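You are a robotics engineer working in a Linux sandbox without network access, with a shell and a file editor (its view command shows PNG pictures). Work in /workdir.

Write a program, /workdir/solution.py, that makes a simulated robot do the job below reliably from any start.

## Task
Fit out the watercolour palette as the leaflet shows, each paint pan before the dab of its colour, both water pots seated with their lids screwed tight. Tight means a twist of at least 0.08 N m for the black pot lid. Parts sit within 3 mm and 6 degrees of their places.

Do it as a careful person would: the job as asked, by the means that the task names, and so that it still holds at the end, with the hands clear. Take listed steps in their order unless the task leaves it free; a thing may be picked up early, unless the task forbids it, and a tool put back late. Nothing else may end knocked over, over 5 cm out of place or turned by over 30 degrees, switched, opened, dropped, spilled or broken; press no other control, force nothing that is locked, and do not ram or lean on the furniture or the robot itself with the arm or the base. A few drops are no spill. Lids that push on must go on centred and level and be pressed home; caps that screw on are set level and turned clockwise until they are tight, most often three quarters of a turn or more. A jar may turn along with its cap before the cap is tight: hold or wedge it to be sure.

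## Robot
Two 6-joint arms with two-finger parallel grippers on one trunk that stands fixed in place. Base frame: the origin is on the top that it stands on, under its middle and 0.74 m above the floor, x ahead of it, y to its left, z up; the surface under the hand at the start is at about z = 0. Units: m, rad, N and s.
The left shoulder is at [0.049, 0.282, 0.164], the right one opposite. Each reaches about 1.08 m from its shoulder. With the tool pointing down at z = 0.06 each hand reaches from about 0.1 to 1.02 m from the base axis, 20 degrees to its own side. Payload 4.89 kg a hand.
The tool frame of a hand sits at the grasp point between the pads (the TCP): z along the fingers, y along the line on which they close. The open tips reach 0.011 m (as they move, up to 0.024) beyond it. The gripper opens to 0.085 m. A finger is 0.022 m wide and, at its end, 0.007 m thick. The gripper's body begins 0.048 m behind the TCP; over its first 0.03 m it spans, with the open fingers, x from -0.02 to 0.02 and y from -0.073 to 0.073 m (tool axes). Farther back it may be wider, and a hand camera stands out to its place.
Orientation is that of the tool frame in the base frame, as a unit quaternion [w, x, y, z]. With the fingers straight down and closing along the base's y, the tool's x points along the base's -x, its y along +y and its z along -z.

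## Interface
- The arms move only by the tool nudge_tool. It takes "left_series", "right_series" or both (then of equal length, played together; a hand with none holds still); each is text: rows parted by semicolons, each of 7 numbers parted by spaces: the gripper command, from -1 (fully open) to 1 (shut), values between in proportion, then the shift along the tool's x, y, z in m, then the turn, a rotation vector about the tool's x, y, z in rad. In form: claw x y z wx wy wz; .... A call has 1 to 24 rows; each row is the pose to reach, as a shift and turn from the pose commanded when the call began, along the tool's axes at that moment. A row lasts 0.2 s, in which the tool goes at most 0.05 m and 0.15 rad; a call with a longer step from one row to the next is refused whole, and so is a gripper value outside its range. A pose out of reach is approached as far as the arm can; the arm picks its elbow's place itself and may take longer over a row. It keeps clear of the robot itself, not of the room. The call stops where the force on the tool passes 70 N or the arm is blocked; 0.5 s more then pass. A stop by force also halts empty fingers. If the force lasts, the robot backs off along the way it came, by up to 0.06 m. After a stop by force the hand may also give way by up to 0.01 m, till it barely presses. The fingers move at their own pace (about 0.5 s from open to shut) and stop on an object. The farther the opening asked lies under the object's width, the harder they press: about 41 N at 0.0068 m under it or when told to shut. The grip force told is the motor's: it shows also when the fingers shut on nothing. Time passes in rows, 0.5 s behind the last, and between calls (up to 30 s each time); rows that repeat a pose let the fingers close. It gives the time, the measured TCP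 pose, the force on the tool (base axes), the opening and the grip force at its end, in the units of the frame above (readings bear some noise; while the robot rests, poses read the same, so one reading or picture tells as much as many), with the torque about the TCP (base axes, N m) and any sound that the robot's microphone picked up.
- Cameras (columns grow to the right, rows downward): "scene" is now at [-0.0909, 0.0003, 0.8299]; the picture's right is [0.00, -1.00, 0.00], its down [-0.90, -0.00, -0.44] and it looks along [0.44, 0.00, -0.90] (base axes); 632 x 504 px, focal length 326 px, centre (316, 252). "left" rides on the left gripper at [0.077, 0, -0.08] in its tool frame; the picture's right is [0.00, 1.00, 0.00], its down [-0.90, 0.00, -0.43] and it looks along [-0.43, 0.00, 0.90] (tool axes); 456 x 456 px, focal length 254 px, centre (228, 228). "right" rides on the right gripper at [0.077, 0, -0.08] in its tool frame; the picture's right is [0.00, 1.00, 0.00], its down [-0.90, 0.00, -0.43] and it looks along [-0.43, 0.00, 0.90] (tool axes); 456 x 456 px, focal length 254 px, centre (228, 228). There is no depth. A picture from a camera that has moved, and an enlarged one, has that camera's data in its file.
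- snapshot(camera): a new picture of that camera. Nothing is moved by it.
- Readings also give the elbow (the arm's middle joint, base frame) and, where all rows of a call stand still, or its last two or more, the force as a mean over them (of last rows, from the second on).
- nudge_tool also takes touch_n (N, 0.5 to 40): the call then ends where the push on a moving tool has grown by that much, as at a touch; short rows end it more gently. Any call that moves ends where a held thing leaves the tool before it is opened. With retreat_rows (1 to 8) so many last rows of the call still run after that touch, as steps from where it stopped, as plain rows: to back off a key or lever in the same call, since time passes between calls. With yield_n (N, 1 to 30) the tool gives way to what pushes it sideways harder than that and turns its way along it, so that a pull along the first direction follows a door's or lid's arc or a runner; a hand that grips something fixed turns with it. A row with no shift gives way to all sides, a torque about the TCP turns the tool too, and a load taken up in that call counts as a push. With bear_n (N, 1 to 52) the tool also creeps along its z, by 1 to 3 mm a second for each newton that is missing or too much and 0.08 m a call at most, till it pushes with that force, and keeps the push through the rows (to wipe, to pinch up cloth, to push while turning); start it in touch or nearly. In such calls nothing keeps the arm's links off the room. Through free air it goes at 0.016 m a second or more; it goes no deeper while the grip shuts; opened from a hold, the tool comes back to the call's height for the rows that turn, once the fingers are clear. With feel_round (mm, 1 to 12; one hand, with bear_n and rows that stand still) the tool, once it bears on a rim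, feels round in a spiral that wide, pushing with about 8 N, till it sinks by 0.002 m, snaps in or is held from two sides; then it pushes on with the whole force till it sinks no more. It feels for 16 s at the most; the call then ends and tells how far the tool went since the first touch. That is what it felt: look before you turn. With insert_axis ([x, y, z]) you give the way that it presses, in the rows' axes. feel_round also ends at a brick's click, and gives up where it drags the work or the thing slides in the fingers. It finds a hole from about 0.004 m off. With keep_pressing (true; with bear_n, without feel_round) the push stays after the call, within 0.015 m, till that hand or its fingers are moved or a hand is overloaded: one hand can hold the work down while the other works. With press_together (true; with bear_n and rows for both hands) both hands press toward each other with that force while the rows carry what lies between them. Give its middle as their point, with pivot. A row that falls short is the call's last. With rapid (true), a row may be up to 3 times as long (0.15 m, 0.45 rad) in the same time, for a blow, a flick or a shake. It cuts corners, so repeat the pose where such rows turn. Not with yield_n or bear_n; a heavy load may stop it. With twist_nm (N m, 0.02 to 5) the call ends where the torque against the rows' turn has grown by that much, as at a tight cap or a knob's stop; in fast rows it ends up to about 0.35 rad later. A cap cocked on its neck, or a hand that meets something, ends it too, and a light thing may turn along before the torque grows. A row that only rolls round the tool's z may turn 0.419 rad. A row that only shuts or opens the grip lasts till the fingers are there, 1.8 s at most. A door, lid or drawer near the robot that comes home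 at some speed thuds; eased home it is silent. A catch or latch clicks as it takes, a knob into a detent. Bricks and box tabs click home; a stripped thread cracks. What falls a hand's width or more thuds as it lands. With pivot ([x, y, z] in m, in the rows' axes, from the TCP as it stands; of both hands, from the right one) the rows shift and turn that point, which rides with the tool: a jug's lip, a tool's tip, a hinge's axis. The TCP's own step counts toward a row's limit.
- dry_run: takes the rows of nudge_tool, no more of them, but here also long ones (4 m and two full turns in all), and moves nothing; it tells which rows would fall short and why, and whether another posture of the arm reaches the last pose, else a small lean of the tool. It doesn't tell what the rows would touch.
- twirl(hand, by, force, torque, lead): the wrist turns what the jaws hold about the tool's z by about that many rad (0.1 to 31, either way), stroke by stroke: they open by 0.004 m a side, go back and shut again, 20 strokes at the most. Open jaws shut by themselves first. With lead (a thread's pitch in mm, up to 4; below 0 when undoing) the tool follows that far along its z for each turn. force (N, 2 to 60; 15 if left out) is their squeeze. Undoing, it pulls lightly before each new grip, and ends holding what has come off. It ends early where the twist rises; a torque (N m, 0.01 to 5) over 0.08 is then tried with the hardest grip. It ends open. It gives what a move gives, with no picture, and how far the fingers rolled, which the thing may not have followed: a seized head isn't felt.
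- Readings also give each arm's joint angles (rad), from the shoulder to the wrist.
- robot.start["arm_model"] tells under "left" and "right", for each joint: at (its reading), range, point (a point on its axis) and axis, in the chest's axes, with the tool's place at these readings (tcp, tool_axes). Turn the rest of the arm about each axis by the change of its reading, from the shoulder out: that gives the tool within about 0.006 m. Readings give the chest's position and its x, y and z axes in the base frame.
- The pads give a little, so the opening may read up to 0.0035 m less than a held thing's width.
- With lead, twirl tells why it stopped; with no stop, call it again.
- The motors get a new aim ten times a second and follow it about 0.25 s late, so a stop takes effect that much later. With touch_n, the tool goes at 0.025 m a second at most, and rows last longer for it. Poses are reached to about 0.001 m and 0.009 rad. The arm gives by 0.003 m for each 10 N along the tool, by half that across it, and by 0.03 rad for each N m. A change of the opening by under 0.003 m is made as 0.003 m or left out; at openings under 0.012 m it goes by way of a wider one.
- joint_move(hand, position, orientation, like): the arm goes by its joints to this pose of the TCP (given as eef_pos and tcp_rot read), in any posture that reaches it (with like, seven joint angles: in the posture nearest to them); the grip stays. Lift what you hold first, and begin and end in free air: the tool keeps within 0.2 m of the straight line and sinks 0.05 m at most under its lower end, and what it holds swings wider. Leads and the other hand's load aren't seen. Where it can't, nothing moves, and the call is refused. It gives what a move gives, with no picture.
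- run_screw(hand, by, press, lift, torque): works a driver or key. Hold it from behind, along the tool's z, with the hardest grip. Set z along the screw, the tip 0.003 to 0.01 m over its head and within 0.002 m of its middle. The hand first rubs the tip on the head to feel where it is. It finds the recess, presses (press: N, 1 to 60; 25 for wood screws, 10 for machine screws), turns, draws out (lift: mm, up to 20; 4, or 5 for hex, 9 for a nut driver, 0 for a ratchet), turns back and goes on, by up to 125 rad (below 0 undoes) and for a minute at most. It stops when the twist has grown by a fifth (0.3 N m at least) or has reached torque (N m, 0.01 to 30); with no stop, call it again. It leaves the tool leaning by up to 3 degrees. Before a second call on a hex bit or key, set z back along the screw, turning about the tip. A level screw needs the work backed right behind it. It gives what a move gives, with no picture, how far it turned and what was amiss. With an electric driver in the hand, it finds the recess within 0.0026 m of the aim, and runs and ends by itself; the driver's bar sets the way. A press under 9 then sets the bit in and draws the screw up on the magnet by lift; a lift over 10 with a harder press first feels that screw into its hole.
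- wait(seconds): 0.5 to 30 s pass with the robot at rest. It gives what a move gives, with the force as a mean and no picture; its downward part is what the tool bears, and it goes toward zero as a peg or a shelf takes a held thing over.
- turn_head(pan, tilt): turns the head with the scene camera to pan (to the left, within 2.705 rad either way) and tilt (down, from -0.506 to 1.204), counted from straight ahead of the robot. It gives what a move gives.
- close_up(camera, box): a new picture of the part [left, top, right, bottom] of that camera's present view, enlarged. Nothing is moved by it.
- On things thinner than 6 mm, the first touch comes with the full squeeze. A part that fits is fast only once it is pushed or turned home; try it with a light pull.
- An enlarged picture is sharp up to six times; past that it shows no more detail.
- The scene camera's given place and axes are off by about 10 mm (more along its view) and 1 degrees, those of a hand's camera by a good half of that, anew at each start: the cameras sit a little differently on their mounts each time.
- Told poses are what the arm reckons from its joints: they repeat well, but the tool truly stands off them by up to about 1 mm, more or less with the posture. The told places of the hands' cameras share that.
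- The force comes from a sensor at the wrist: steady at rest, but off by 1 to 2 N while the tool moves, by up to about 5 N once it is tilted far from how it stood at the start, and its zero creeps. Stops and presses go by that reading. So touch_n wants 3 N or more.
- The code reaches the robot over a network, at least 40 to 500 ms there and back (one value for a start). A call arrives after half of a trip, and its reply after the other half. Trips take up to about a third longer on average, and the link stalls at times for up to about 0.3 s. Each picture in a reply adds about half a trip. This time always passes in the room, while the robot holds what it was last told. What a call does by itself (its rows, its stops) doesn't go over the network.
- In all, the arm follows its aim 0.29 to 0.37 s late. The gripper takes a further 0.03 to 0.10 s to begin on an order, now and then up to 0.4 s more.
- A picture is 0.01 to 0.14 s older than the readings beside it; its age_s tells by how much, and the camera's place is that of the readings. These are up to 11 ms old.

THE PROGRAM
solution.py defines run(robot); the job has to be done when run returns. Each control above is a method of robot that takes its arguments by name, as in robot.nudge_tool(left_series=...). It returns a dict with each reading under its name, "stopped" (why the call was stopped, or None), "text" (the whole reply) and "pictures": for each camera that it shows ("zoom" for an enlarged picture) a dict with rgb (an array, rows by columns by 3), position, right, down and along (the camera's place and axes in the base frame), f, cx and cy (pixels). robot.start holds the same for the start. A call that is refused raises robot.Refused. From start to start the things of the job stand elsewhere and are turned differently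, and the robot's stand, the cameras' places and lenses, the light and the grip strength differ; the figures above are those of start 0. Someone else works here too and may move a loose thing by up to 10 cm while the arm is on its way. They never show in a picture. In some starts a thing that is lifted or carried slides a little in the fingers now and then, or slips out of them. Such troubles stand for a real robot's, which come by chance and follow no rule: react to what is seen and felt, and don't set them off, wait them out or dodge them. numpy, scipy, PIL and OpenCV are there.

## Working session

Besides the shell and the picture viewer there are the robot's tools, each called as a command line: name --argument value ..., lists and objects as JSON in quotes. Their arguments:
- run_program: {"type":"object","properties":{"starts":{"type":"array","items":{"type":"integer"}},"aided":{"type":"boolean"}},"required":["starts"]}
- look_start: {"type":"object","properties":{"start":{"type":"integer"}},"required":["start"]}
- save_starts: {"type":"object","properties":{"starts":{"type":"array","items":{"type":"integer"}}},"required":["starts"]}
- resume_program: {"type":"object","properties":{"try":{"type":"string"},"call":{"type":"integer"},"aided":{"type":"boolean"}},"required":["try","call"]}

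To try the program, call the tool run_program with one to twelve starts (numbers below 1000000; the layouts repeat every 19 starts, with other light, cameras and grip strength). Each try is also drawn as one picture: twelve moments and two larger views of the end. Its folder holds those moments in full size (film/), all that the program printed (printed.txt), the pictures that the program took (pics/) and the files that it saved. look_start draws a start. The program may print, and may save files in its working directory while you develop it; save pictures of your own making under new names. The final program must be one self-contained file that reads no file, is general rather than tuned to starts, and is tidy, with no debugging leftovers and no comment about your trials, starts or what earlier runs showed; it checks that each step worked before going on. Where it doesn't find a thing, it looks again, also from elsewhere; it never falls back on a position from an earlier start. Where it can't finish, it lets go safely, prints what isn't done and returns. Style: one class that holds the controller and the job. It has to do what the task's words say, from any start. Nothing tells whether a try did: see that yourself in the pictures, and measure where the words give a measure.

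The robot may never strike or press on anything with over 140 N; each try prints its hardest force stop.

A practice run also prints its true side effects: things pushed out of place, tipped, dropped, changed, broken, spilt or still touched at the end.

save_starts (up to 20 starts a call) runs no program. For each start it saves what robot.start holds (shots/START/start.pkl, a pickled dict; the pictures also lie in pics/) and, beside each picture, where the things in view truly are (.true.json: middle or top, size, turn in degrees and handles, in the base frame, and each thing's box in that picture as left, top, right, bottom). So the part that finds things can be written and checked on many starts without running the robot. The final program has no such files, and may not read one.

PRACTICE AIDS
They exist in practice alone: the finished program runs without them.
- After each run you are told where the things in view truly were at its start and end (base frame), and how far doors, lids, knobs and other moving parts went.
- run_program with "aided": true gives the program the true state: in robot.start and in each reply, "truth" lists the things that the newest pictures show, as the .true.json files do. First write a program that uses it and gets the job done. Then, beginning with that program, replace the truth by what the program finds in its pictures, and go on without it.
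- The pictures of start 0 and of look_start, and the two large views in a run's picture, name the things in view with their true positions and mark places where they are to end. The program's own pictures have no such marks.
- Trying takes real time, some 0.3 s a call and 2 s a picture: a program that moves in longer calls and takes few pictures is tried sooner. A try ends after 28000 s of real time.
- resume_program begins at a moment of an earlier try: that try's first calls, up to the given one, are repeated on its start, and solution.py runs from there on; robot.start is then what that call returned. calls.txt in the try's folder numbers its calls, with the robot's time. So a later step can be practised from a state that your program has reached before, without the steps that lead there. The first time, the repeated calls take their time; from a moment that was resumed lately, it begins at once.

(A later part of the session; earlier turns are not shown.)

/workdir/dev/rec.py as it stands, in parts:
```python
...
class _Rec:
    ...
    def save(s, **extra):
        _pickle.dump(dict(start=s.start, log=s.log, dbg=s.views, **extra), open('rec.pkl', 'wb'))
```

View /tmp/v.png

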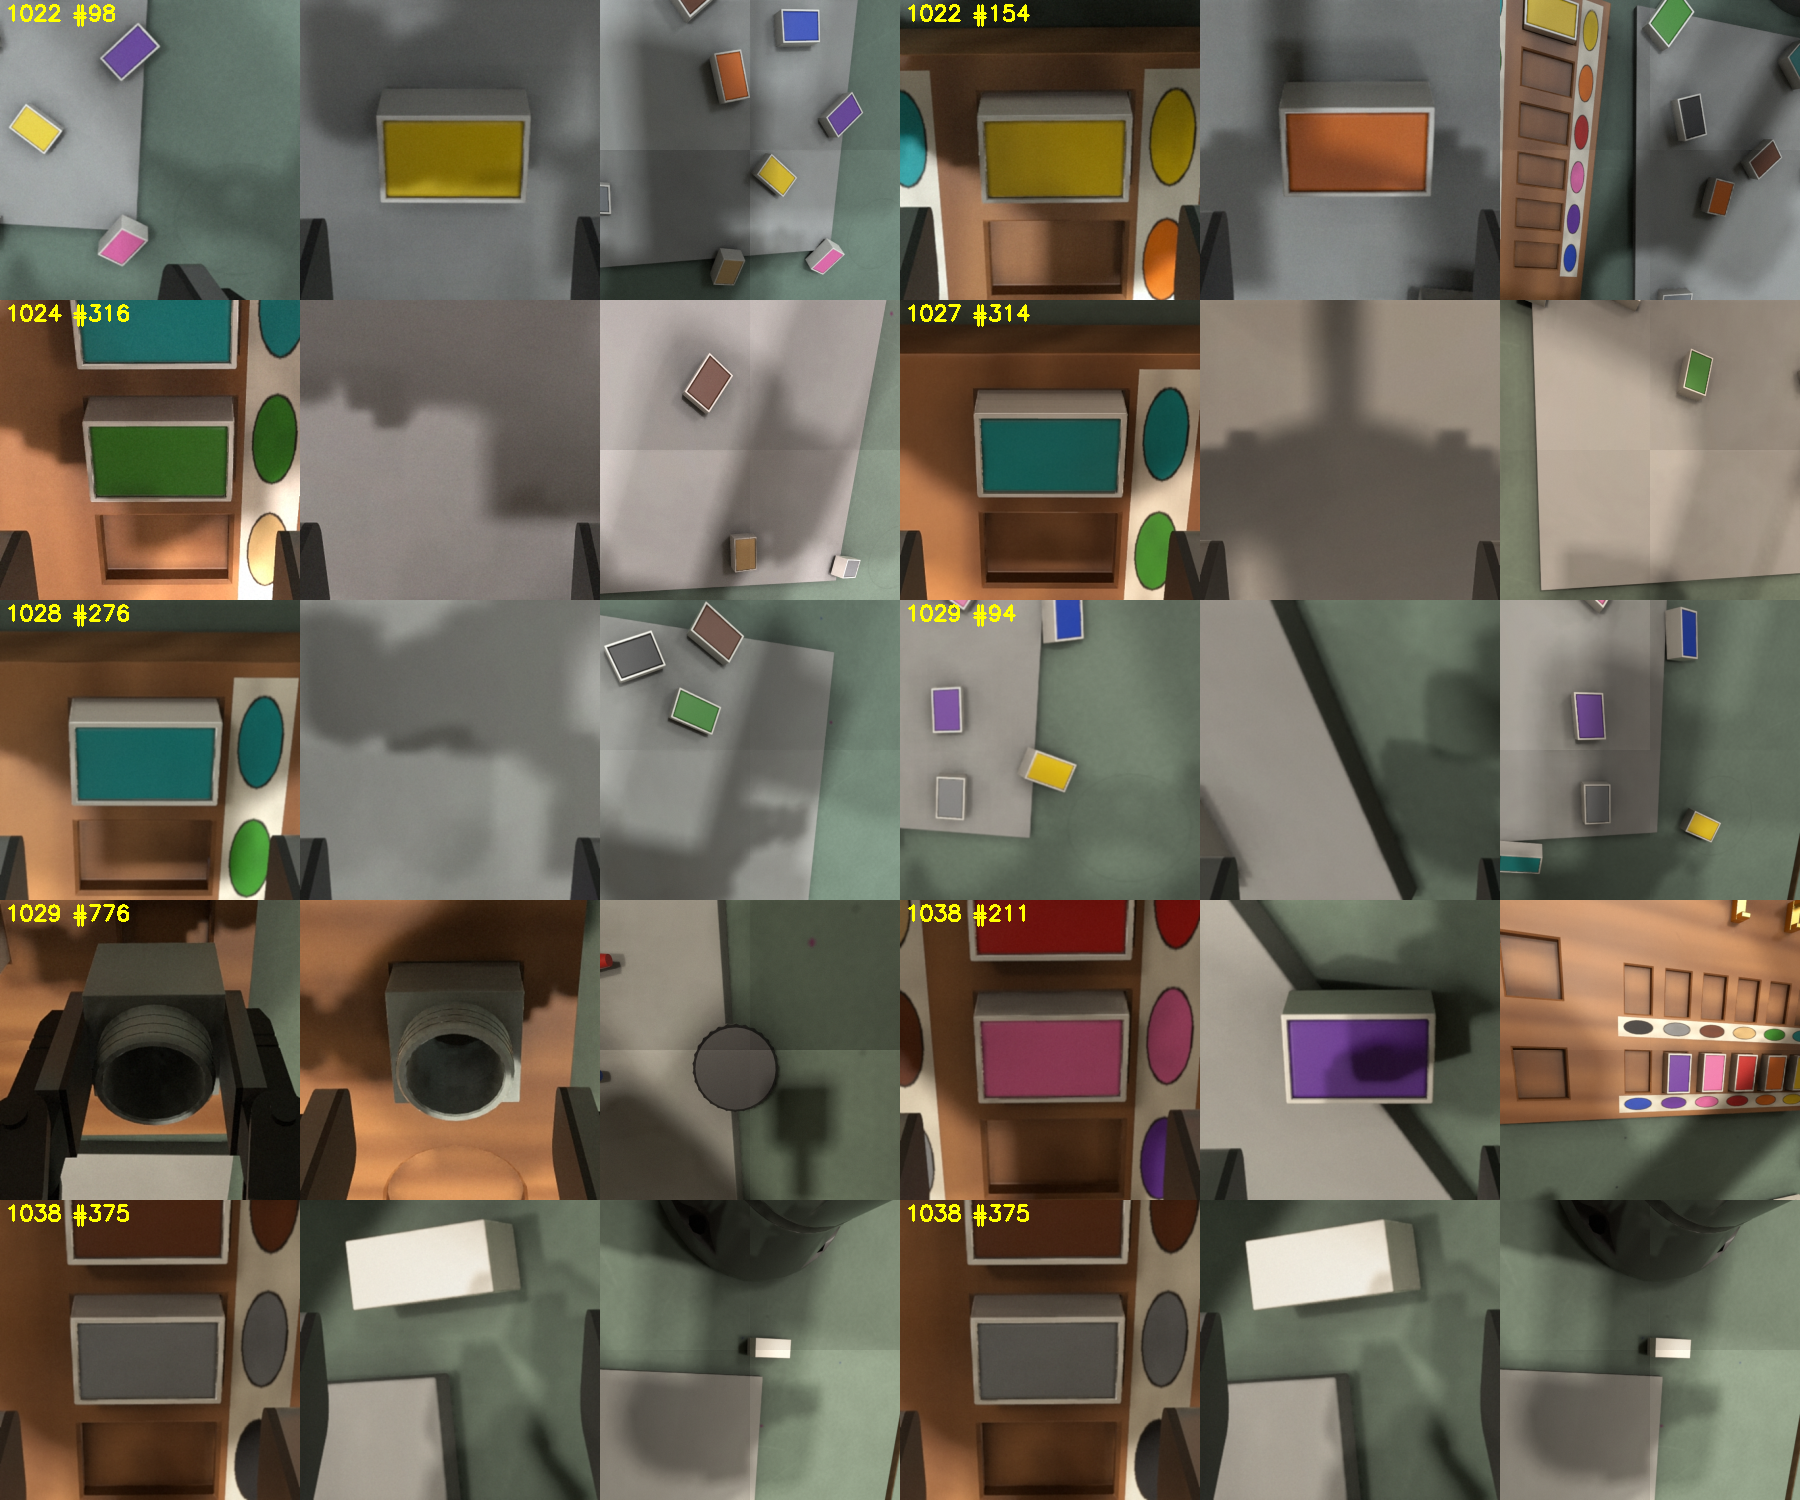

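```bash
cd /workdir; export OMP_NUM_THREADS=1 OPENBLAS_NUM_THREADS=1; cat > dev/seq.py <<'E'
import glob,sys,os
import numpy as np, cv2
from PIL import Image
run,lo,hi=sys.argv[1],int(sys.argv[2]),int(sys.argv[3])
names=[l.split()[3] for l in open(run+'/calls.txt')]
zooms=sorted(glob.glob(run+'/pics/*_zoom.png'),key=lambda f:int(os.path.basename(f).split('_')[0]))
calls=[i+1 for i,n in enumerate(names) if n=='close_up']; ims=[]
for c,f in zip(calls,zooms):
    if lo<=c<=hi:
        im=cv2.resize(np.array(Image.open(f).convert('RGB')),(170,170),interpolation=cv2.INTER_AREA); cv2.putText(im,str(c),(3,14),0,0.5,(255,255,0),1); ims.append(im)
while len(ims)%11: ims.append(ims[0]*0)
Image.fromarray(np.vstack([np.hstack(ims[i:i+11]) for i in range(0,len(ims),11)])).save('/tmp/v.png')
E
python dev/seq.py runs/036_start1029 114 775
```

```text
(no output)
```

View /tmp/v.png

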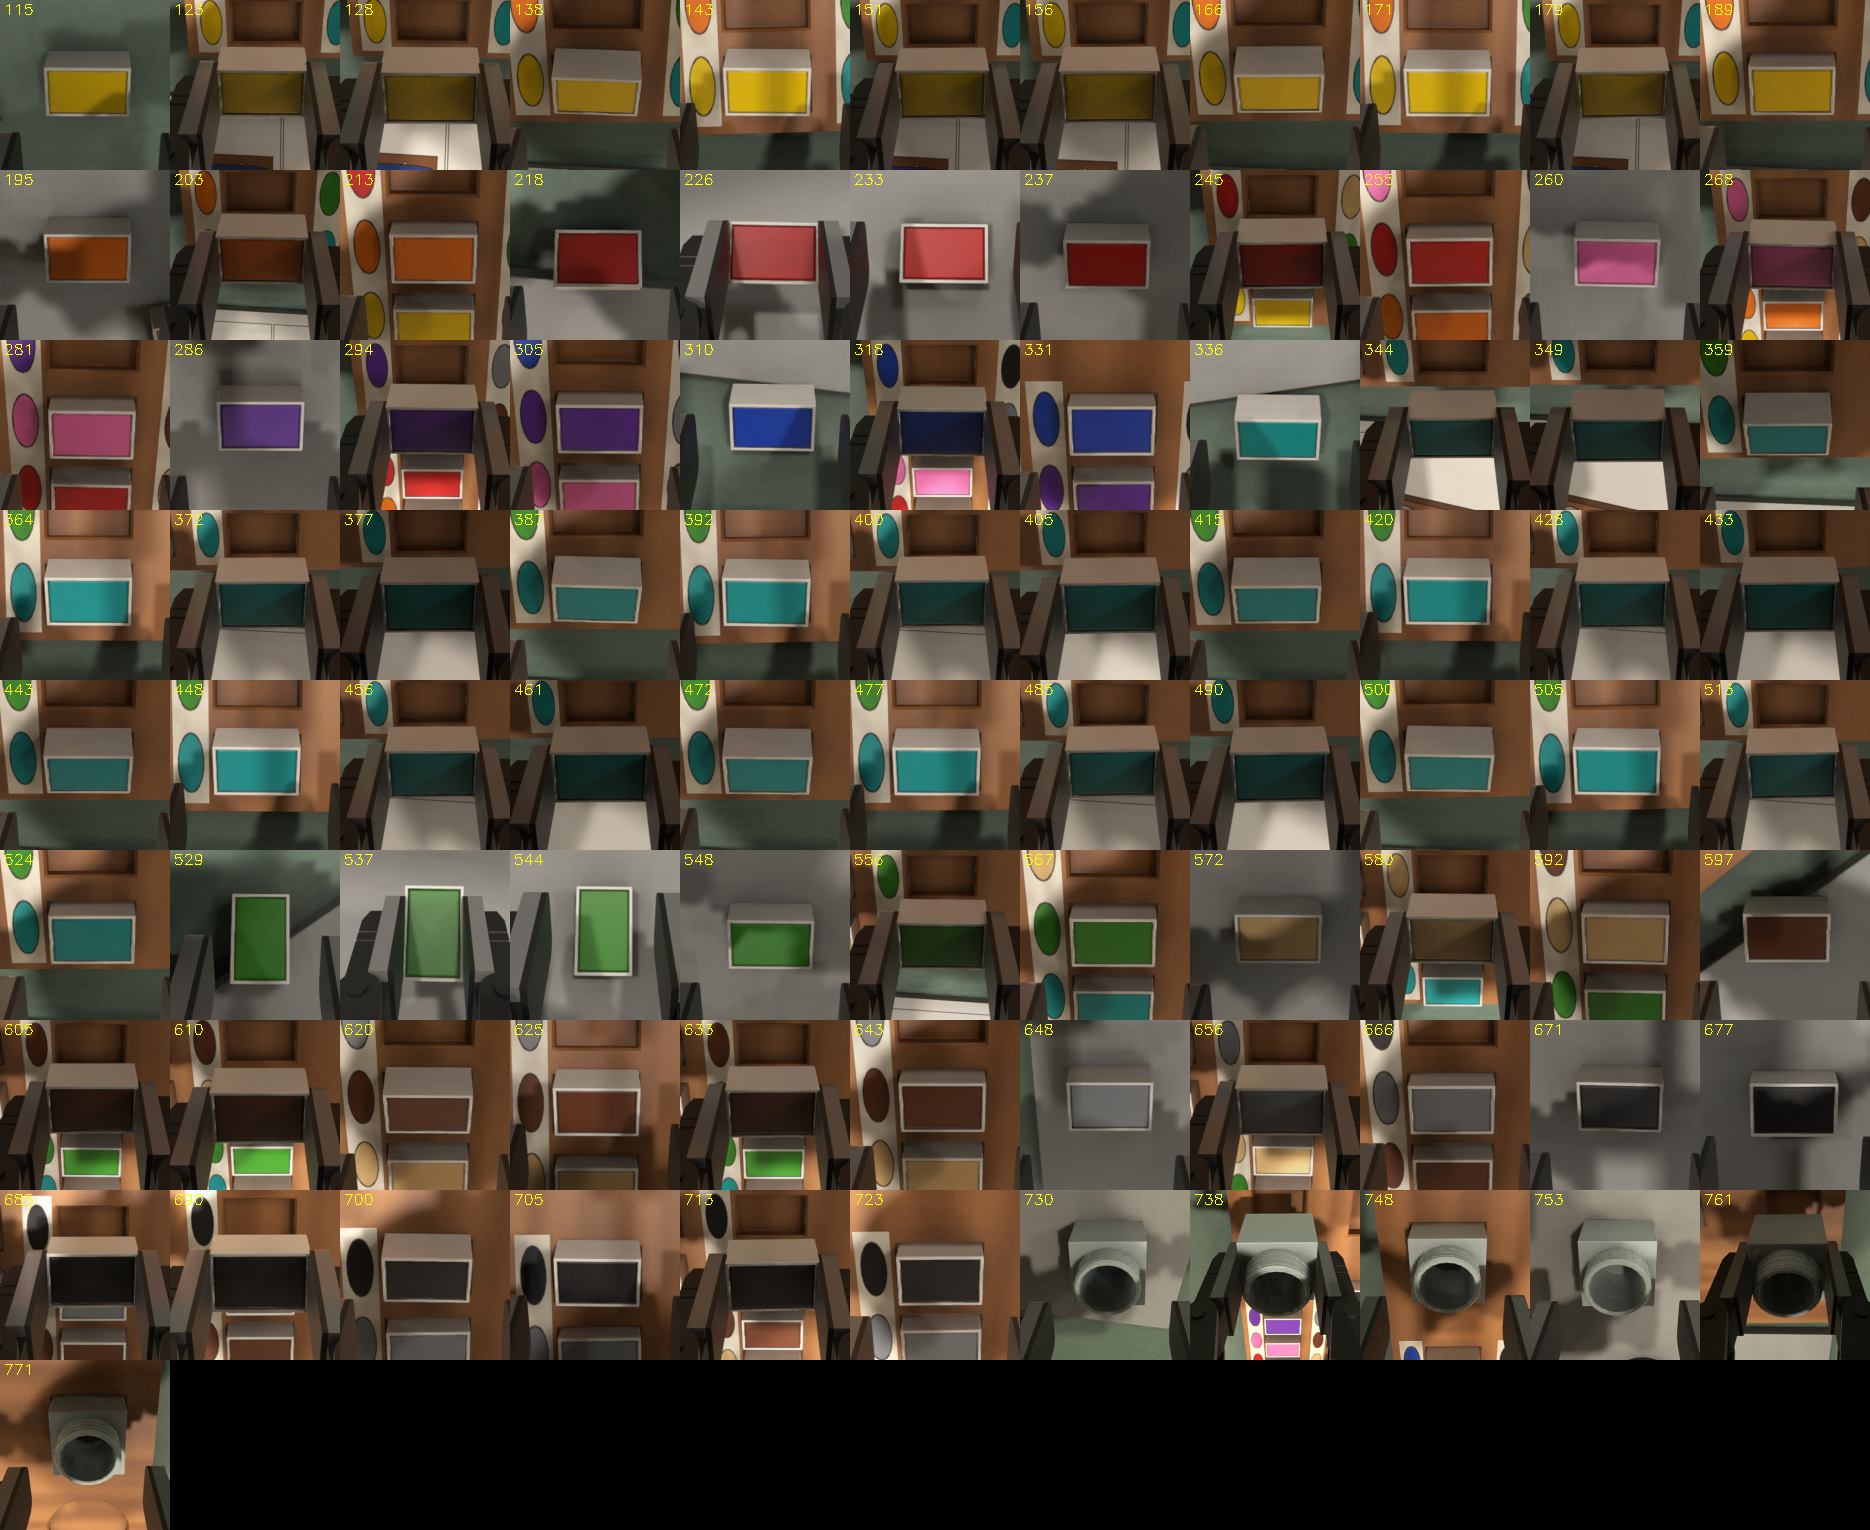

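```bash
cd /workdir; cmp solution.py keep/sol_c.py && echo same; wc -l solution.py src/*; ls runs | tail -15
```

```text
same
  1821 solution.py
   274 src/00_head.py
   200 src/10_vision.py
   267 src/20_motion.py
   161 src/30_setup.py
   238 src/40_detect.py
   124 src/45_stock.py
   183 src/50_plan.py
   275 src/60_handle.py
    99 src/70_job.py
  3642 total
034_start1020
034_start1021
035_start1019
036_start1022
036_start1023
036_start1024
036_start1025
036_start1026
036_start1027
036_start1028
036_start1029
036_start1030
036_start1034
036_start1035
036_start1038
```

```bash
cd /workdir; cat src/60_handle.py
```

```text
    # ----------------------------------------------------------------- handling

    @staticmethod
    def straight(start, end, step):
        """Rows along a short straight way."""
        turning = turn_vector(end[:3, :3] @ start[:3, :3].T)
        count = int(max(np.linalg.norm((end - start)[:3, 3]) / step, np.linalg.norm(turning) / 0.12)) + 1
        shares = np.arange(1, count + 1) / count
        return [frame(start[:3, 3] + share * (end - start)[:3, 3], turn(share * turning) @ start[:3, :3]) for share in shares]

    @staticmethod
    def upward(tool):
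        """The steepest way up that keeps between the fingers what is between them."""
        return unit(Z - tool[:3, 1] * tool[2, 1])

    def rise(self, hand):
        start = self.aim[hand]
        clear = shifted(start, 0.012 * self.upward(start))
        self.play(hand, self.straight(start, clear, 0.007) + self.straight(clear, shifted(start, HOVER * self.upward(start)), 0.018))

    def descend(self, hand, goal, up):
        """Goes over a pose and down to it, or to a touch. Returns how far short of the pose it ended."""
        above = shifted(goal, max((self.aim[hand] - goal)[:3, 3] @ up, 0) * up)
        self.play(hand, self.straight(self.aim[hand], above, 0.02) + self.straight(above, goal, 0.005), touch_n=5)
        return (self.measured(hand) - goal)[:3, 3] @ up

    def set_fingers(self, hand, opening):
        self.play(hand, [self.aim[hand]] * 2, max(opening, 0))

    def holds(self, hand, width):
        return width - 0.004 < self.reading[f"{hand}_gripper_width"] < width + 0.002

    def close_view(self, hand, kind, pose, margin):
        """An enlarged picture of a part and a margin around it."""
        return self.photo(hand, carry(pose, grid([-1, 1], [-1, 1], [-1, 1]) * (SIZE[kind] / 2 + margin)))

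    def look_again(self, hand, part):
        """Checks from close by that a part is about where it was, and notes where exactly."""
        self.settle(hand)
        kind, reach = part.kind, 0.012
        views, model = [self.hide_fingers(self.close_view(hand, kind, part.pose, reach))], self.showing(kind, part.pose)
        yaws = [0] if kind in ROUND and part.pose[2, 2] > 0.99 else span(0.3, 0.1)
        guesses = [frame(part.pose[:3, 3], turn(yaw * Z) @ part.pose[:3, :3]) for yaw in yaws]
        guesses = self.search(model[::2], guesses, grid(span(reach, 0.0015), span(reach, 0.0015), [0]), views, 0.001)
        in_pocket = kind in POCKETED and self.over_palette(part.pose[:3, 3])
        leeway = [0.005, 0.005, 0.002, 0.15, 0.15, 0.2] if in_pocket else [0.005, 0.005, 0.0005, 0.015, 0.015, 0.2]
        guesses = [part.pose] + guesses[:2]
        if kind == "lid" and abs(part.pose[2, 2]) > 0.7:
            guesses += [guess @ TURNED_OVER for guess in guesses]
        if in_pocket and kind == "pan":
            guesses += [shifted(part.pose, 0.002 * Z) @ frame(NONE, turn(0.26 * axis)) for axis in (X, -X, Y, -Y)]
        poses = [self.fit(model, pose, views, (0.002, 0.002, 0.0015, 0.001, 0.0006), leeway) for pose in guesses]
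        best = max((self.judged(kind, pose, views) for pose in poses), key=lambda sighting: sighting.evidence)
        if best.agreement < (0.85 if in_pocket and kind == "pan" else 0.6) or best.evidence < 0.08:
            return False
        if kind == "pan" and best.pose[2, 2] > 0.7 and not part.tints + best.tints:
            return False
        part.pose = self.aligned(kind, best.pose, part.pose)
        part.tints += best.tints
        return True

    def pick(self, part, move, slot):
        """Takes a part for a slot as planned. Returns whether the hand holds it; if not, what is known of it is brought up to date."""
        hand, planned, known = move.hand, part.pose @ move.grip, bool(part.tints)
        if not self.go(hand, shifted(planned, HOVER * self.upward(planned)), move.width + GRIP_PLAY):
            self.failures.append((hand, planned))
            return False
        if not self.look_again(hand, part) and part.doubts < 2:
            part.doubts += 1
            self.survey_about(part)
            return False
        tool = part.pose @ move.grip
        if np.any(np.greater(gap(tool, planned), (0.004, 0.1))) or bool(part.tints) != known or self.part_for(slot) is not part:
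            return False
        if not self.in_reach(hand, [tool], move.width + GRIP_PLAY):
            self.failures.append((hand, tool))
            return False
        if self.descend(hand, tool, self.upward(tool)) < 0.003:
            self.set_fingers(hand, move.width - SQUEEZE)
            if self.holds(hand, move.width):
                self.load = SimpleNamespace(hand=hand, part=part, grip=move.grip, width=move.width, setbacks=0)
                self.rise(hand)
                return self.still_held()
            self.set_fingers(hand, move.width + GRIP_PLAY)
        self.rise(hand)
        self.failures.append((hand, tool))
        self.phantoms.append(part.pose)
        self.forget(part)
        self.survey_about(part)
        return False

    def still_held(self):
        """Whether the hand still holds its load. If it has slipped out, looks where it went."""
        load = self.load
        if self.holds(load.hand, load.width):
            return True
        self.settle(load.hand)
        if self.reading[f"{load.hand}_gripper_width"] > max(load.width - SQUEEZE, 0) + 0.003:
            self.let_go()
        else:
            load.part.pose, self.load = self.aim[load.hand] @ inverse(load.grip), None
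            self.forget(load.part)
            self.survey_about(load.part)
        return False

    def look_in_hand(self):
        """Measures how the held part sits between the fingers. Returns whether it could.

        One view tells little about distance, so a slide along the fingers is believed sooner than one across them.
        """
        load, kind = self.load, self.load.part.kind
        view = self.close_view(load.hand, kind, self.aim[load.hand] @ inverse(load.grip), 0.01)
        view.opening = load.width + 0.004
        views, model, axes = [self.hide_fingers(view)], self.models[kind], view.tool[:3, :3]
        expected = view.tool @ inverse(load.grip)
        pitched = [frame(expected[:3, 3], turn(pitch * axes[:, 1]) @ expected[:3, :3]) for pitch in span(0.48, 0.06)]
        poses, scores = [], []
        for sideways, handicap in ((0, 0), (0.01, 0.12)):
            shifts = grid(span(sideways, 0.001), [0], span(0.01, 0.001)) @ axes.T
            leeway = [0.0001 + 0.3 * sideways, 0.001, 0.002, 0.015, 0.08, 0.015]
            for guess in [expected] + self.search(model[::2], pitched, shifts, views, 0.0007)[:2]:
                poses.append(self.fit(model, guess, views, (0.0015, 0.001, 0.0006, 0.0004), leeway, axes))
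                scores.append(self.agreement(model, poses[-1], views, 0.0004) - handicap + 0.04 * (guess is expected))
        if max(scores) < 0.4:
            return False
        load.grip = inverse(self.aligned(kind, poses[np.argmax(scores)], expected)) @ view.tool
        return True

    def look_at_palette(self, hand):
        """Measures the palette's pose from where the hand stands. Returns whether it was about where it was thought."""
        view, parts = self.hide_fingers(self.photo(hand)), self.parts
        if self.load:
            parts = self.others(self.load.part) + [SimpleNamespace(kind=self.load.part.kind, pose=view.tool @ inverse(self.load.grip))]
        return self.follow_palette(hand, self.without([view], parts))

    def push_down(self, hand, **options):
        self.play(hand, [self.aim[hand]] * 5, bear_n=SEATING_PUSH, insert_axis=(-self.aim[hand][2, :3]).tolist(), **options)
        self.settle(hand)

    def press_in(self, hand, tool, rim):
        """Lowers the load to where it bears, and feels for its pocket if that is on the rim. Returns whether it got down to the pose."""
        if self.descend(hand, shifted(tool, 0.013 * Z), Z) > 0.003:
            return False
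        self.settle(hand)
        self.descend(hand, shifted(tool, -0.003 * Z), Z)
        if rim:
            self.push_down(hand)
            if (self.measured(hand) - tool)[2, 3] > rim:
                self.push_down(hand, feel_round=3)
        return (self.measured(hand) - tool)[2, 3] < (max(rim, 0.0025) if rim else REST_FLOOR / 2)

    def release(self):
        """Opens the fingers and takes the hand up. Returns the pose that the part was let go in."""
        hand, pose = self.load.hand, self.measured(self.load.hand) @ inverse(self.load.grip)
        self.load = None
        self.set_fingers(hand, self.reading[f"{hand}_gripper_width"] + GRIP_PLAY)
        self.rise(hand)
        return pose

    def put(self, move):
        """Brings the load to the goal of a move and checks how it sits. After a setback it is still held."""
        load, part, palette = self.load, self.load.part, self.palette
        hand, bottom = load.hand, carry(move.goal, self.outline(part.kind))[:, 2].min()
        there = self.go(hand, shifted(move.goal @ load.grip, max(TALLEST_PART + 0.008 - bottom, 0.022) * Z))
        if not self.still_held():
            return
        load.setbacks += 1
        if not there:
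            self.failures.append((hand, move.goal @ load.grip))
            return
        self.settle(hand)
        before = load.grip
        self.look_in_hand()
        if move.slot and not self.look_at_palette(hand):
            return
        if np.any(np.greater(gap(load.grip, before), (0.005, 0.12))) and load.setbacks < 3:
            return
        goal = self.palette @ inverse(palette) @ move.goal if move.slot else move.goal
        seated = self.press_in(hand, goal @ load.grip, move.slot and RIM_HEIGHT.get(part.kind))
        if not self.still_held():
            return
        if move.slot and not seated:
            self.rise(hand)
            return
        goal = shifted(goal, (self.release() - goal)[:3, 3] * (1, 1, 0))
        part.pose, part.doubts = goal if move.slot else self.come_to_rest(part.kind, goal), 0
        if not self.look_again(hand, part):
            self.forget(part)
            self.survey_about(part)
        elif move.slot:
            self.look_at_palette(hand)

    def let_go(self):
        """Sets the load down gently, at a free spot if the hand can get there."""
        hand, part = self.load.hand, self.load.part
        for spot in self.free_spots(part, self.aim[hand][:3, 3]):
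            if self.go(hand, frame(spot + 0.11 * Z, self.aim[hand][:3, :3])):
                break
        self.descend(hand, shifted(self.aim[hand], -self.aim[hand][2, 3] * Z), Z)
        self.failures.append((hand, self.aim[hand]))
        part.pose = self.release()
        self.forget(part)
        self.survey_about(part)

    # ----------------------------------------------------------------- the lids

    def plan_stroke(self, lid, slot):
        """A hand and the tool pose from which it can best turn a lid through one stroke, or None."""
        around, width = self.surroundings(self.others(lid, slot.base.part)), SIZE["lid"][0]
        position = np.r_[lid.pose[:2, 3], self.landing_of(slot)[2, 3] - GRIP_DEPTHS["lid"][0] + self.tip_length(width)]
        angles = np.arange(0, STROKE + LAST_STEP * LAST_STEPS + 0.2, 0.2)
        for hand in sorted(SIDE, key=self.parked.get):
            starts = [frame(position, spin @ DOWN) for spin in spins(360, 20)]
            strokes = [np.array([self.rolled(start, angle) for angle in angles]) for start in starts]
            costs = [self.hardship(hand, stroke, width, around).sum() for stroke in strokes]
            for best in np.argsort(costs)[:6]:
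                if np.isfinite(costs[best]) and self.go(hand, shifted(starts[best], HOVER * Z), width + GRIP_PLAY):
                    if self.in_reach(hand, strokes[best], width):
                        return hand, starts[best]
        return None

    @staticmethod
    def rolled(tool, angle):
        return tool @ frame(NONE, turn(angle * Z))

    def tighten(self, hand, zero):
        """Turns on in small steps while the twist rises. Returns whether it rose far enough."""
        for step in range(LAST_STEPS):
            self.play(hand, [self.rolled(self.aim[hand], LAST_STEP)] * 2)
            twist = self.reading[f"{hand}_ft_torque"][2] - zero
            if twist > TIGHT_TWIST:
                return True
            if step > 2 and twist < 0.035:
                break
        return False

    def screw(self, lid, slot):
        """Screws down a lid that rests on its pot. Returns whether it is down and tight; if not, it is left loose."""
        found = self.plan_stroke(lid, slot)
        if not found:
            return False
        (hand, start), width = found, SIZE["lid"][0]
        self.settle(hand)
        first, tight = start[2, 3], False
        for _ in range(int(1.6 * THREAD_TRAVEL / THREAD_PITCH * 2 * np.pi / STROKE) + 1):
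            if self.descend(hand, start, Z) > 0.003:
                break
            zero = self.reading[f"{hand}_ft_torque"][2]
            self.set_fingers(hand, width - SQUEEZE)
            if not self.holds(hand, width):
                break
            level = self.measured(hand)[2, 3]
            rows = [self.rolled(self.aim[hand], angle) for angle in np.arange(1, STROKE / STROKE_ROW + 1) * STROKE_ROW]
            stopped = self.play(hand, rows, bear_n=4, twist_nm=0.05)
            self.aim[hand] = self.measured(hand)
            if stopped or self.reading[f"{hand}_ft_torque"][2] - zero > 0.05:
                tight = self.tighten(hand, zero)
            start = shifted(start, (self.measured(hand)[2, 3] - level) * Z)
            if tight:
                break
            self.set_fingers(hand, width + GRIP_PLAY)
            self.play(hand, self.straight(self.measured(hand), shifted(start, 0.001 * Z), 0.01))
            self.settle(hand)
        done = tight and first - start[2, 3] > THREAD_TRAVEL - 0.002
        if not done and (tight or first - start[2, 3] > 0.001):
            self.unscrew(hand)
        self.set_fingers(hand, width + GRIP_PLAY)
        self.rise(hand)
        return done

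    def unscrew(self, hand):
        turns = THREAD_TRAVEL / THREAD_PITCH + 0.2
        self.reading.update(self.robot.twirl(hand=hand, by=-2 * np.pi * turns, force=20, lead=-1000 * THREAD_PITCH))
        self.aim[hand] = self.measured(hand)
```

```bash
cd /workdir; cat src/70_job.py
```

```text
    # ------------------------------------------------------------------ the job

    @staticmethod
    def mismatch(part, slot):
        """How unlike a pan's paint and a dab are.

        Hue counts more than brightness, which sheen changes. The measure levels off, so that one misread colour displaces no others.
        """
        if not part.tints:
            return 1
        paint, dab = (tint / max(tint.max(), 1) for tint in (np.median(part.tints, axis=0), np.median(slot.tints, axis=0)))
        return np.log1p(np.sum((paint - dab - 0.67 * np.mean(paint - dab)) ** 2) / 0.02)

    def part_for(self, slot):
        """The loose part that belongs in a slot, or first of all a pan whose paint has yet to be seen."""
        loose = [part for part in self.parts if part.kind == slot.kind and part.colour == slot.colour and not self.slot_of(part)]
        if slot.kind != "pan" or not loose:
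            return min(loose, key=lambda part: gap(part.pose, self.place_of(slot))[0], default=None)
        unseen = [part for part in loose if not part.tints]
        if unseen and slot is self.slots[0] and slot.tries < MOST_TRIES - 5:
            return unseen[0]
        empty = [other for other in self.slots if other.kind == "pan" and not other.part]
        costs = [[self.mismatch(part, other) for part in loose] for other in empty]
        return next((loose[column] for row, column in zip(*linear_sum_assignment(costs)) if empty[row] is slot), None)

    def advance(self, slot):
        """Takes the next step toward filling a slot."""
        if slot.kind in self.missing():
            self.search_table(slot.kind)
        part = self.load.part if self.load else self.part_for(slot)
        if part is None:
            slot.tries = MOST_TRIES
            return
        if not self.load and self.near(part.kind, part.pose, self.landing_of(slot), 1.5 if part.kind == "lid" else 1):
            if not slot.loose or self.screw(part, slot):
                part.pose = self.aligned(part.kind, self.place_of(slot), part.pose)
                slot.part, slot.loose, self.failures = part, False, []
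                return
        move = self.plan(part, slot)
        if move and (self.load or self.pick(part, move, slot)):
            self.put(move)
        elif not move and self.load:
            self.let_go()
        elif not move:
            self.failures = []
            slot.tries, slot.blocked = slot.tries + 2, slot.blocked + 1
            self.survey_about(part)

    def next_slot(self):
        """The first slot in the leaflet's order that is still to be filled. One whose part is hemmed in waits for the others of its kind."""
        empty = [slot for slot in self.slots if not slot.part and slot.tries < MOST_TRIES and (not slot.base or slot.base.part)]
        return min((slot for slot in empty if slot.kind == empty[0].kind), key=lambda slot: slot.blocked // 2, default=None)

    def fill_slots(self):
        """Works through the empty slots, with a limited number of tries for each."""
        self.stock = dict(STOCK)
        for slot in self.slots:
            slot.tries = slot.blocked = 0
        while slot := self.next_slot():
            slot.tries += 1
            self.advance(slot)
            if self.load and (slot.tries >= MOST_TRIES or self.load.setbacks >= MOST_SETBACKS):
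                self.let_go()

    def work(self):
        if not any(self.find_furnishings(pan, tilt) for pan, tilt in ((0, 1.1), (0.15, 1.0), (-0.15, 1.2))):
            self.slots = []
            return
        self.survey_mat("right", ("pot", "lid", "dish", "brush"))
        self.survey_mat("left", ("pan",))
        for _ in range(ROUNDS):
            self.fill_slots()
            self.survey(self.palette[:3, 3], 0.18)
            if all(slot.part for slot in self.slots):
                return

    def finish(self):
        """Takes the hands clear and tells how far the job got."""
        if self.load:
            self.let_go()
        if not self.slots:
            print("Not done: the palette was not found.")
            return
        for hand in SIDE:
            if not self.parked[hand] and not self.park(hand):
                self.rise(hand)
        undone = [slot.name for slot in self.slots if not slot.part]
        print(f"Not done: {', '.join(undone)}." if undone else "The palette is fitted out.")


def run(robot):
    job = PaletteJob(robot)
    try:
        job.work()
    except robot.Refused as refusal:
        print(f"The robot refused a call: {refusal}")
    finally:
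        job.finish()
```

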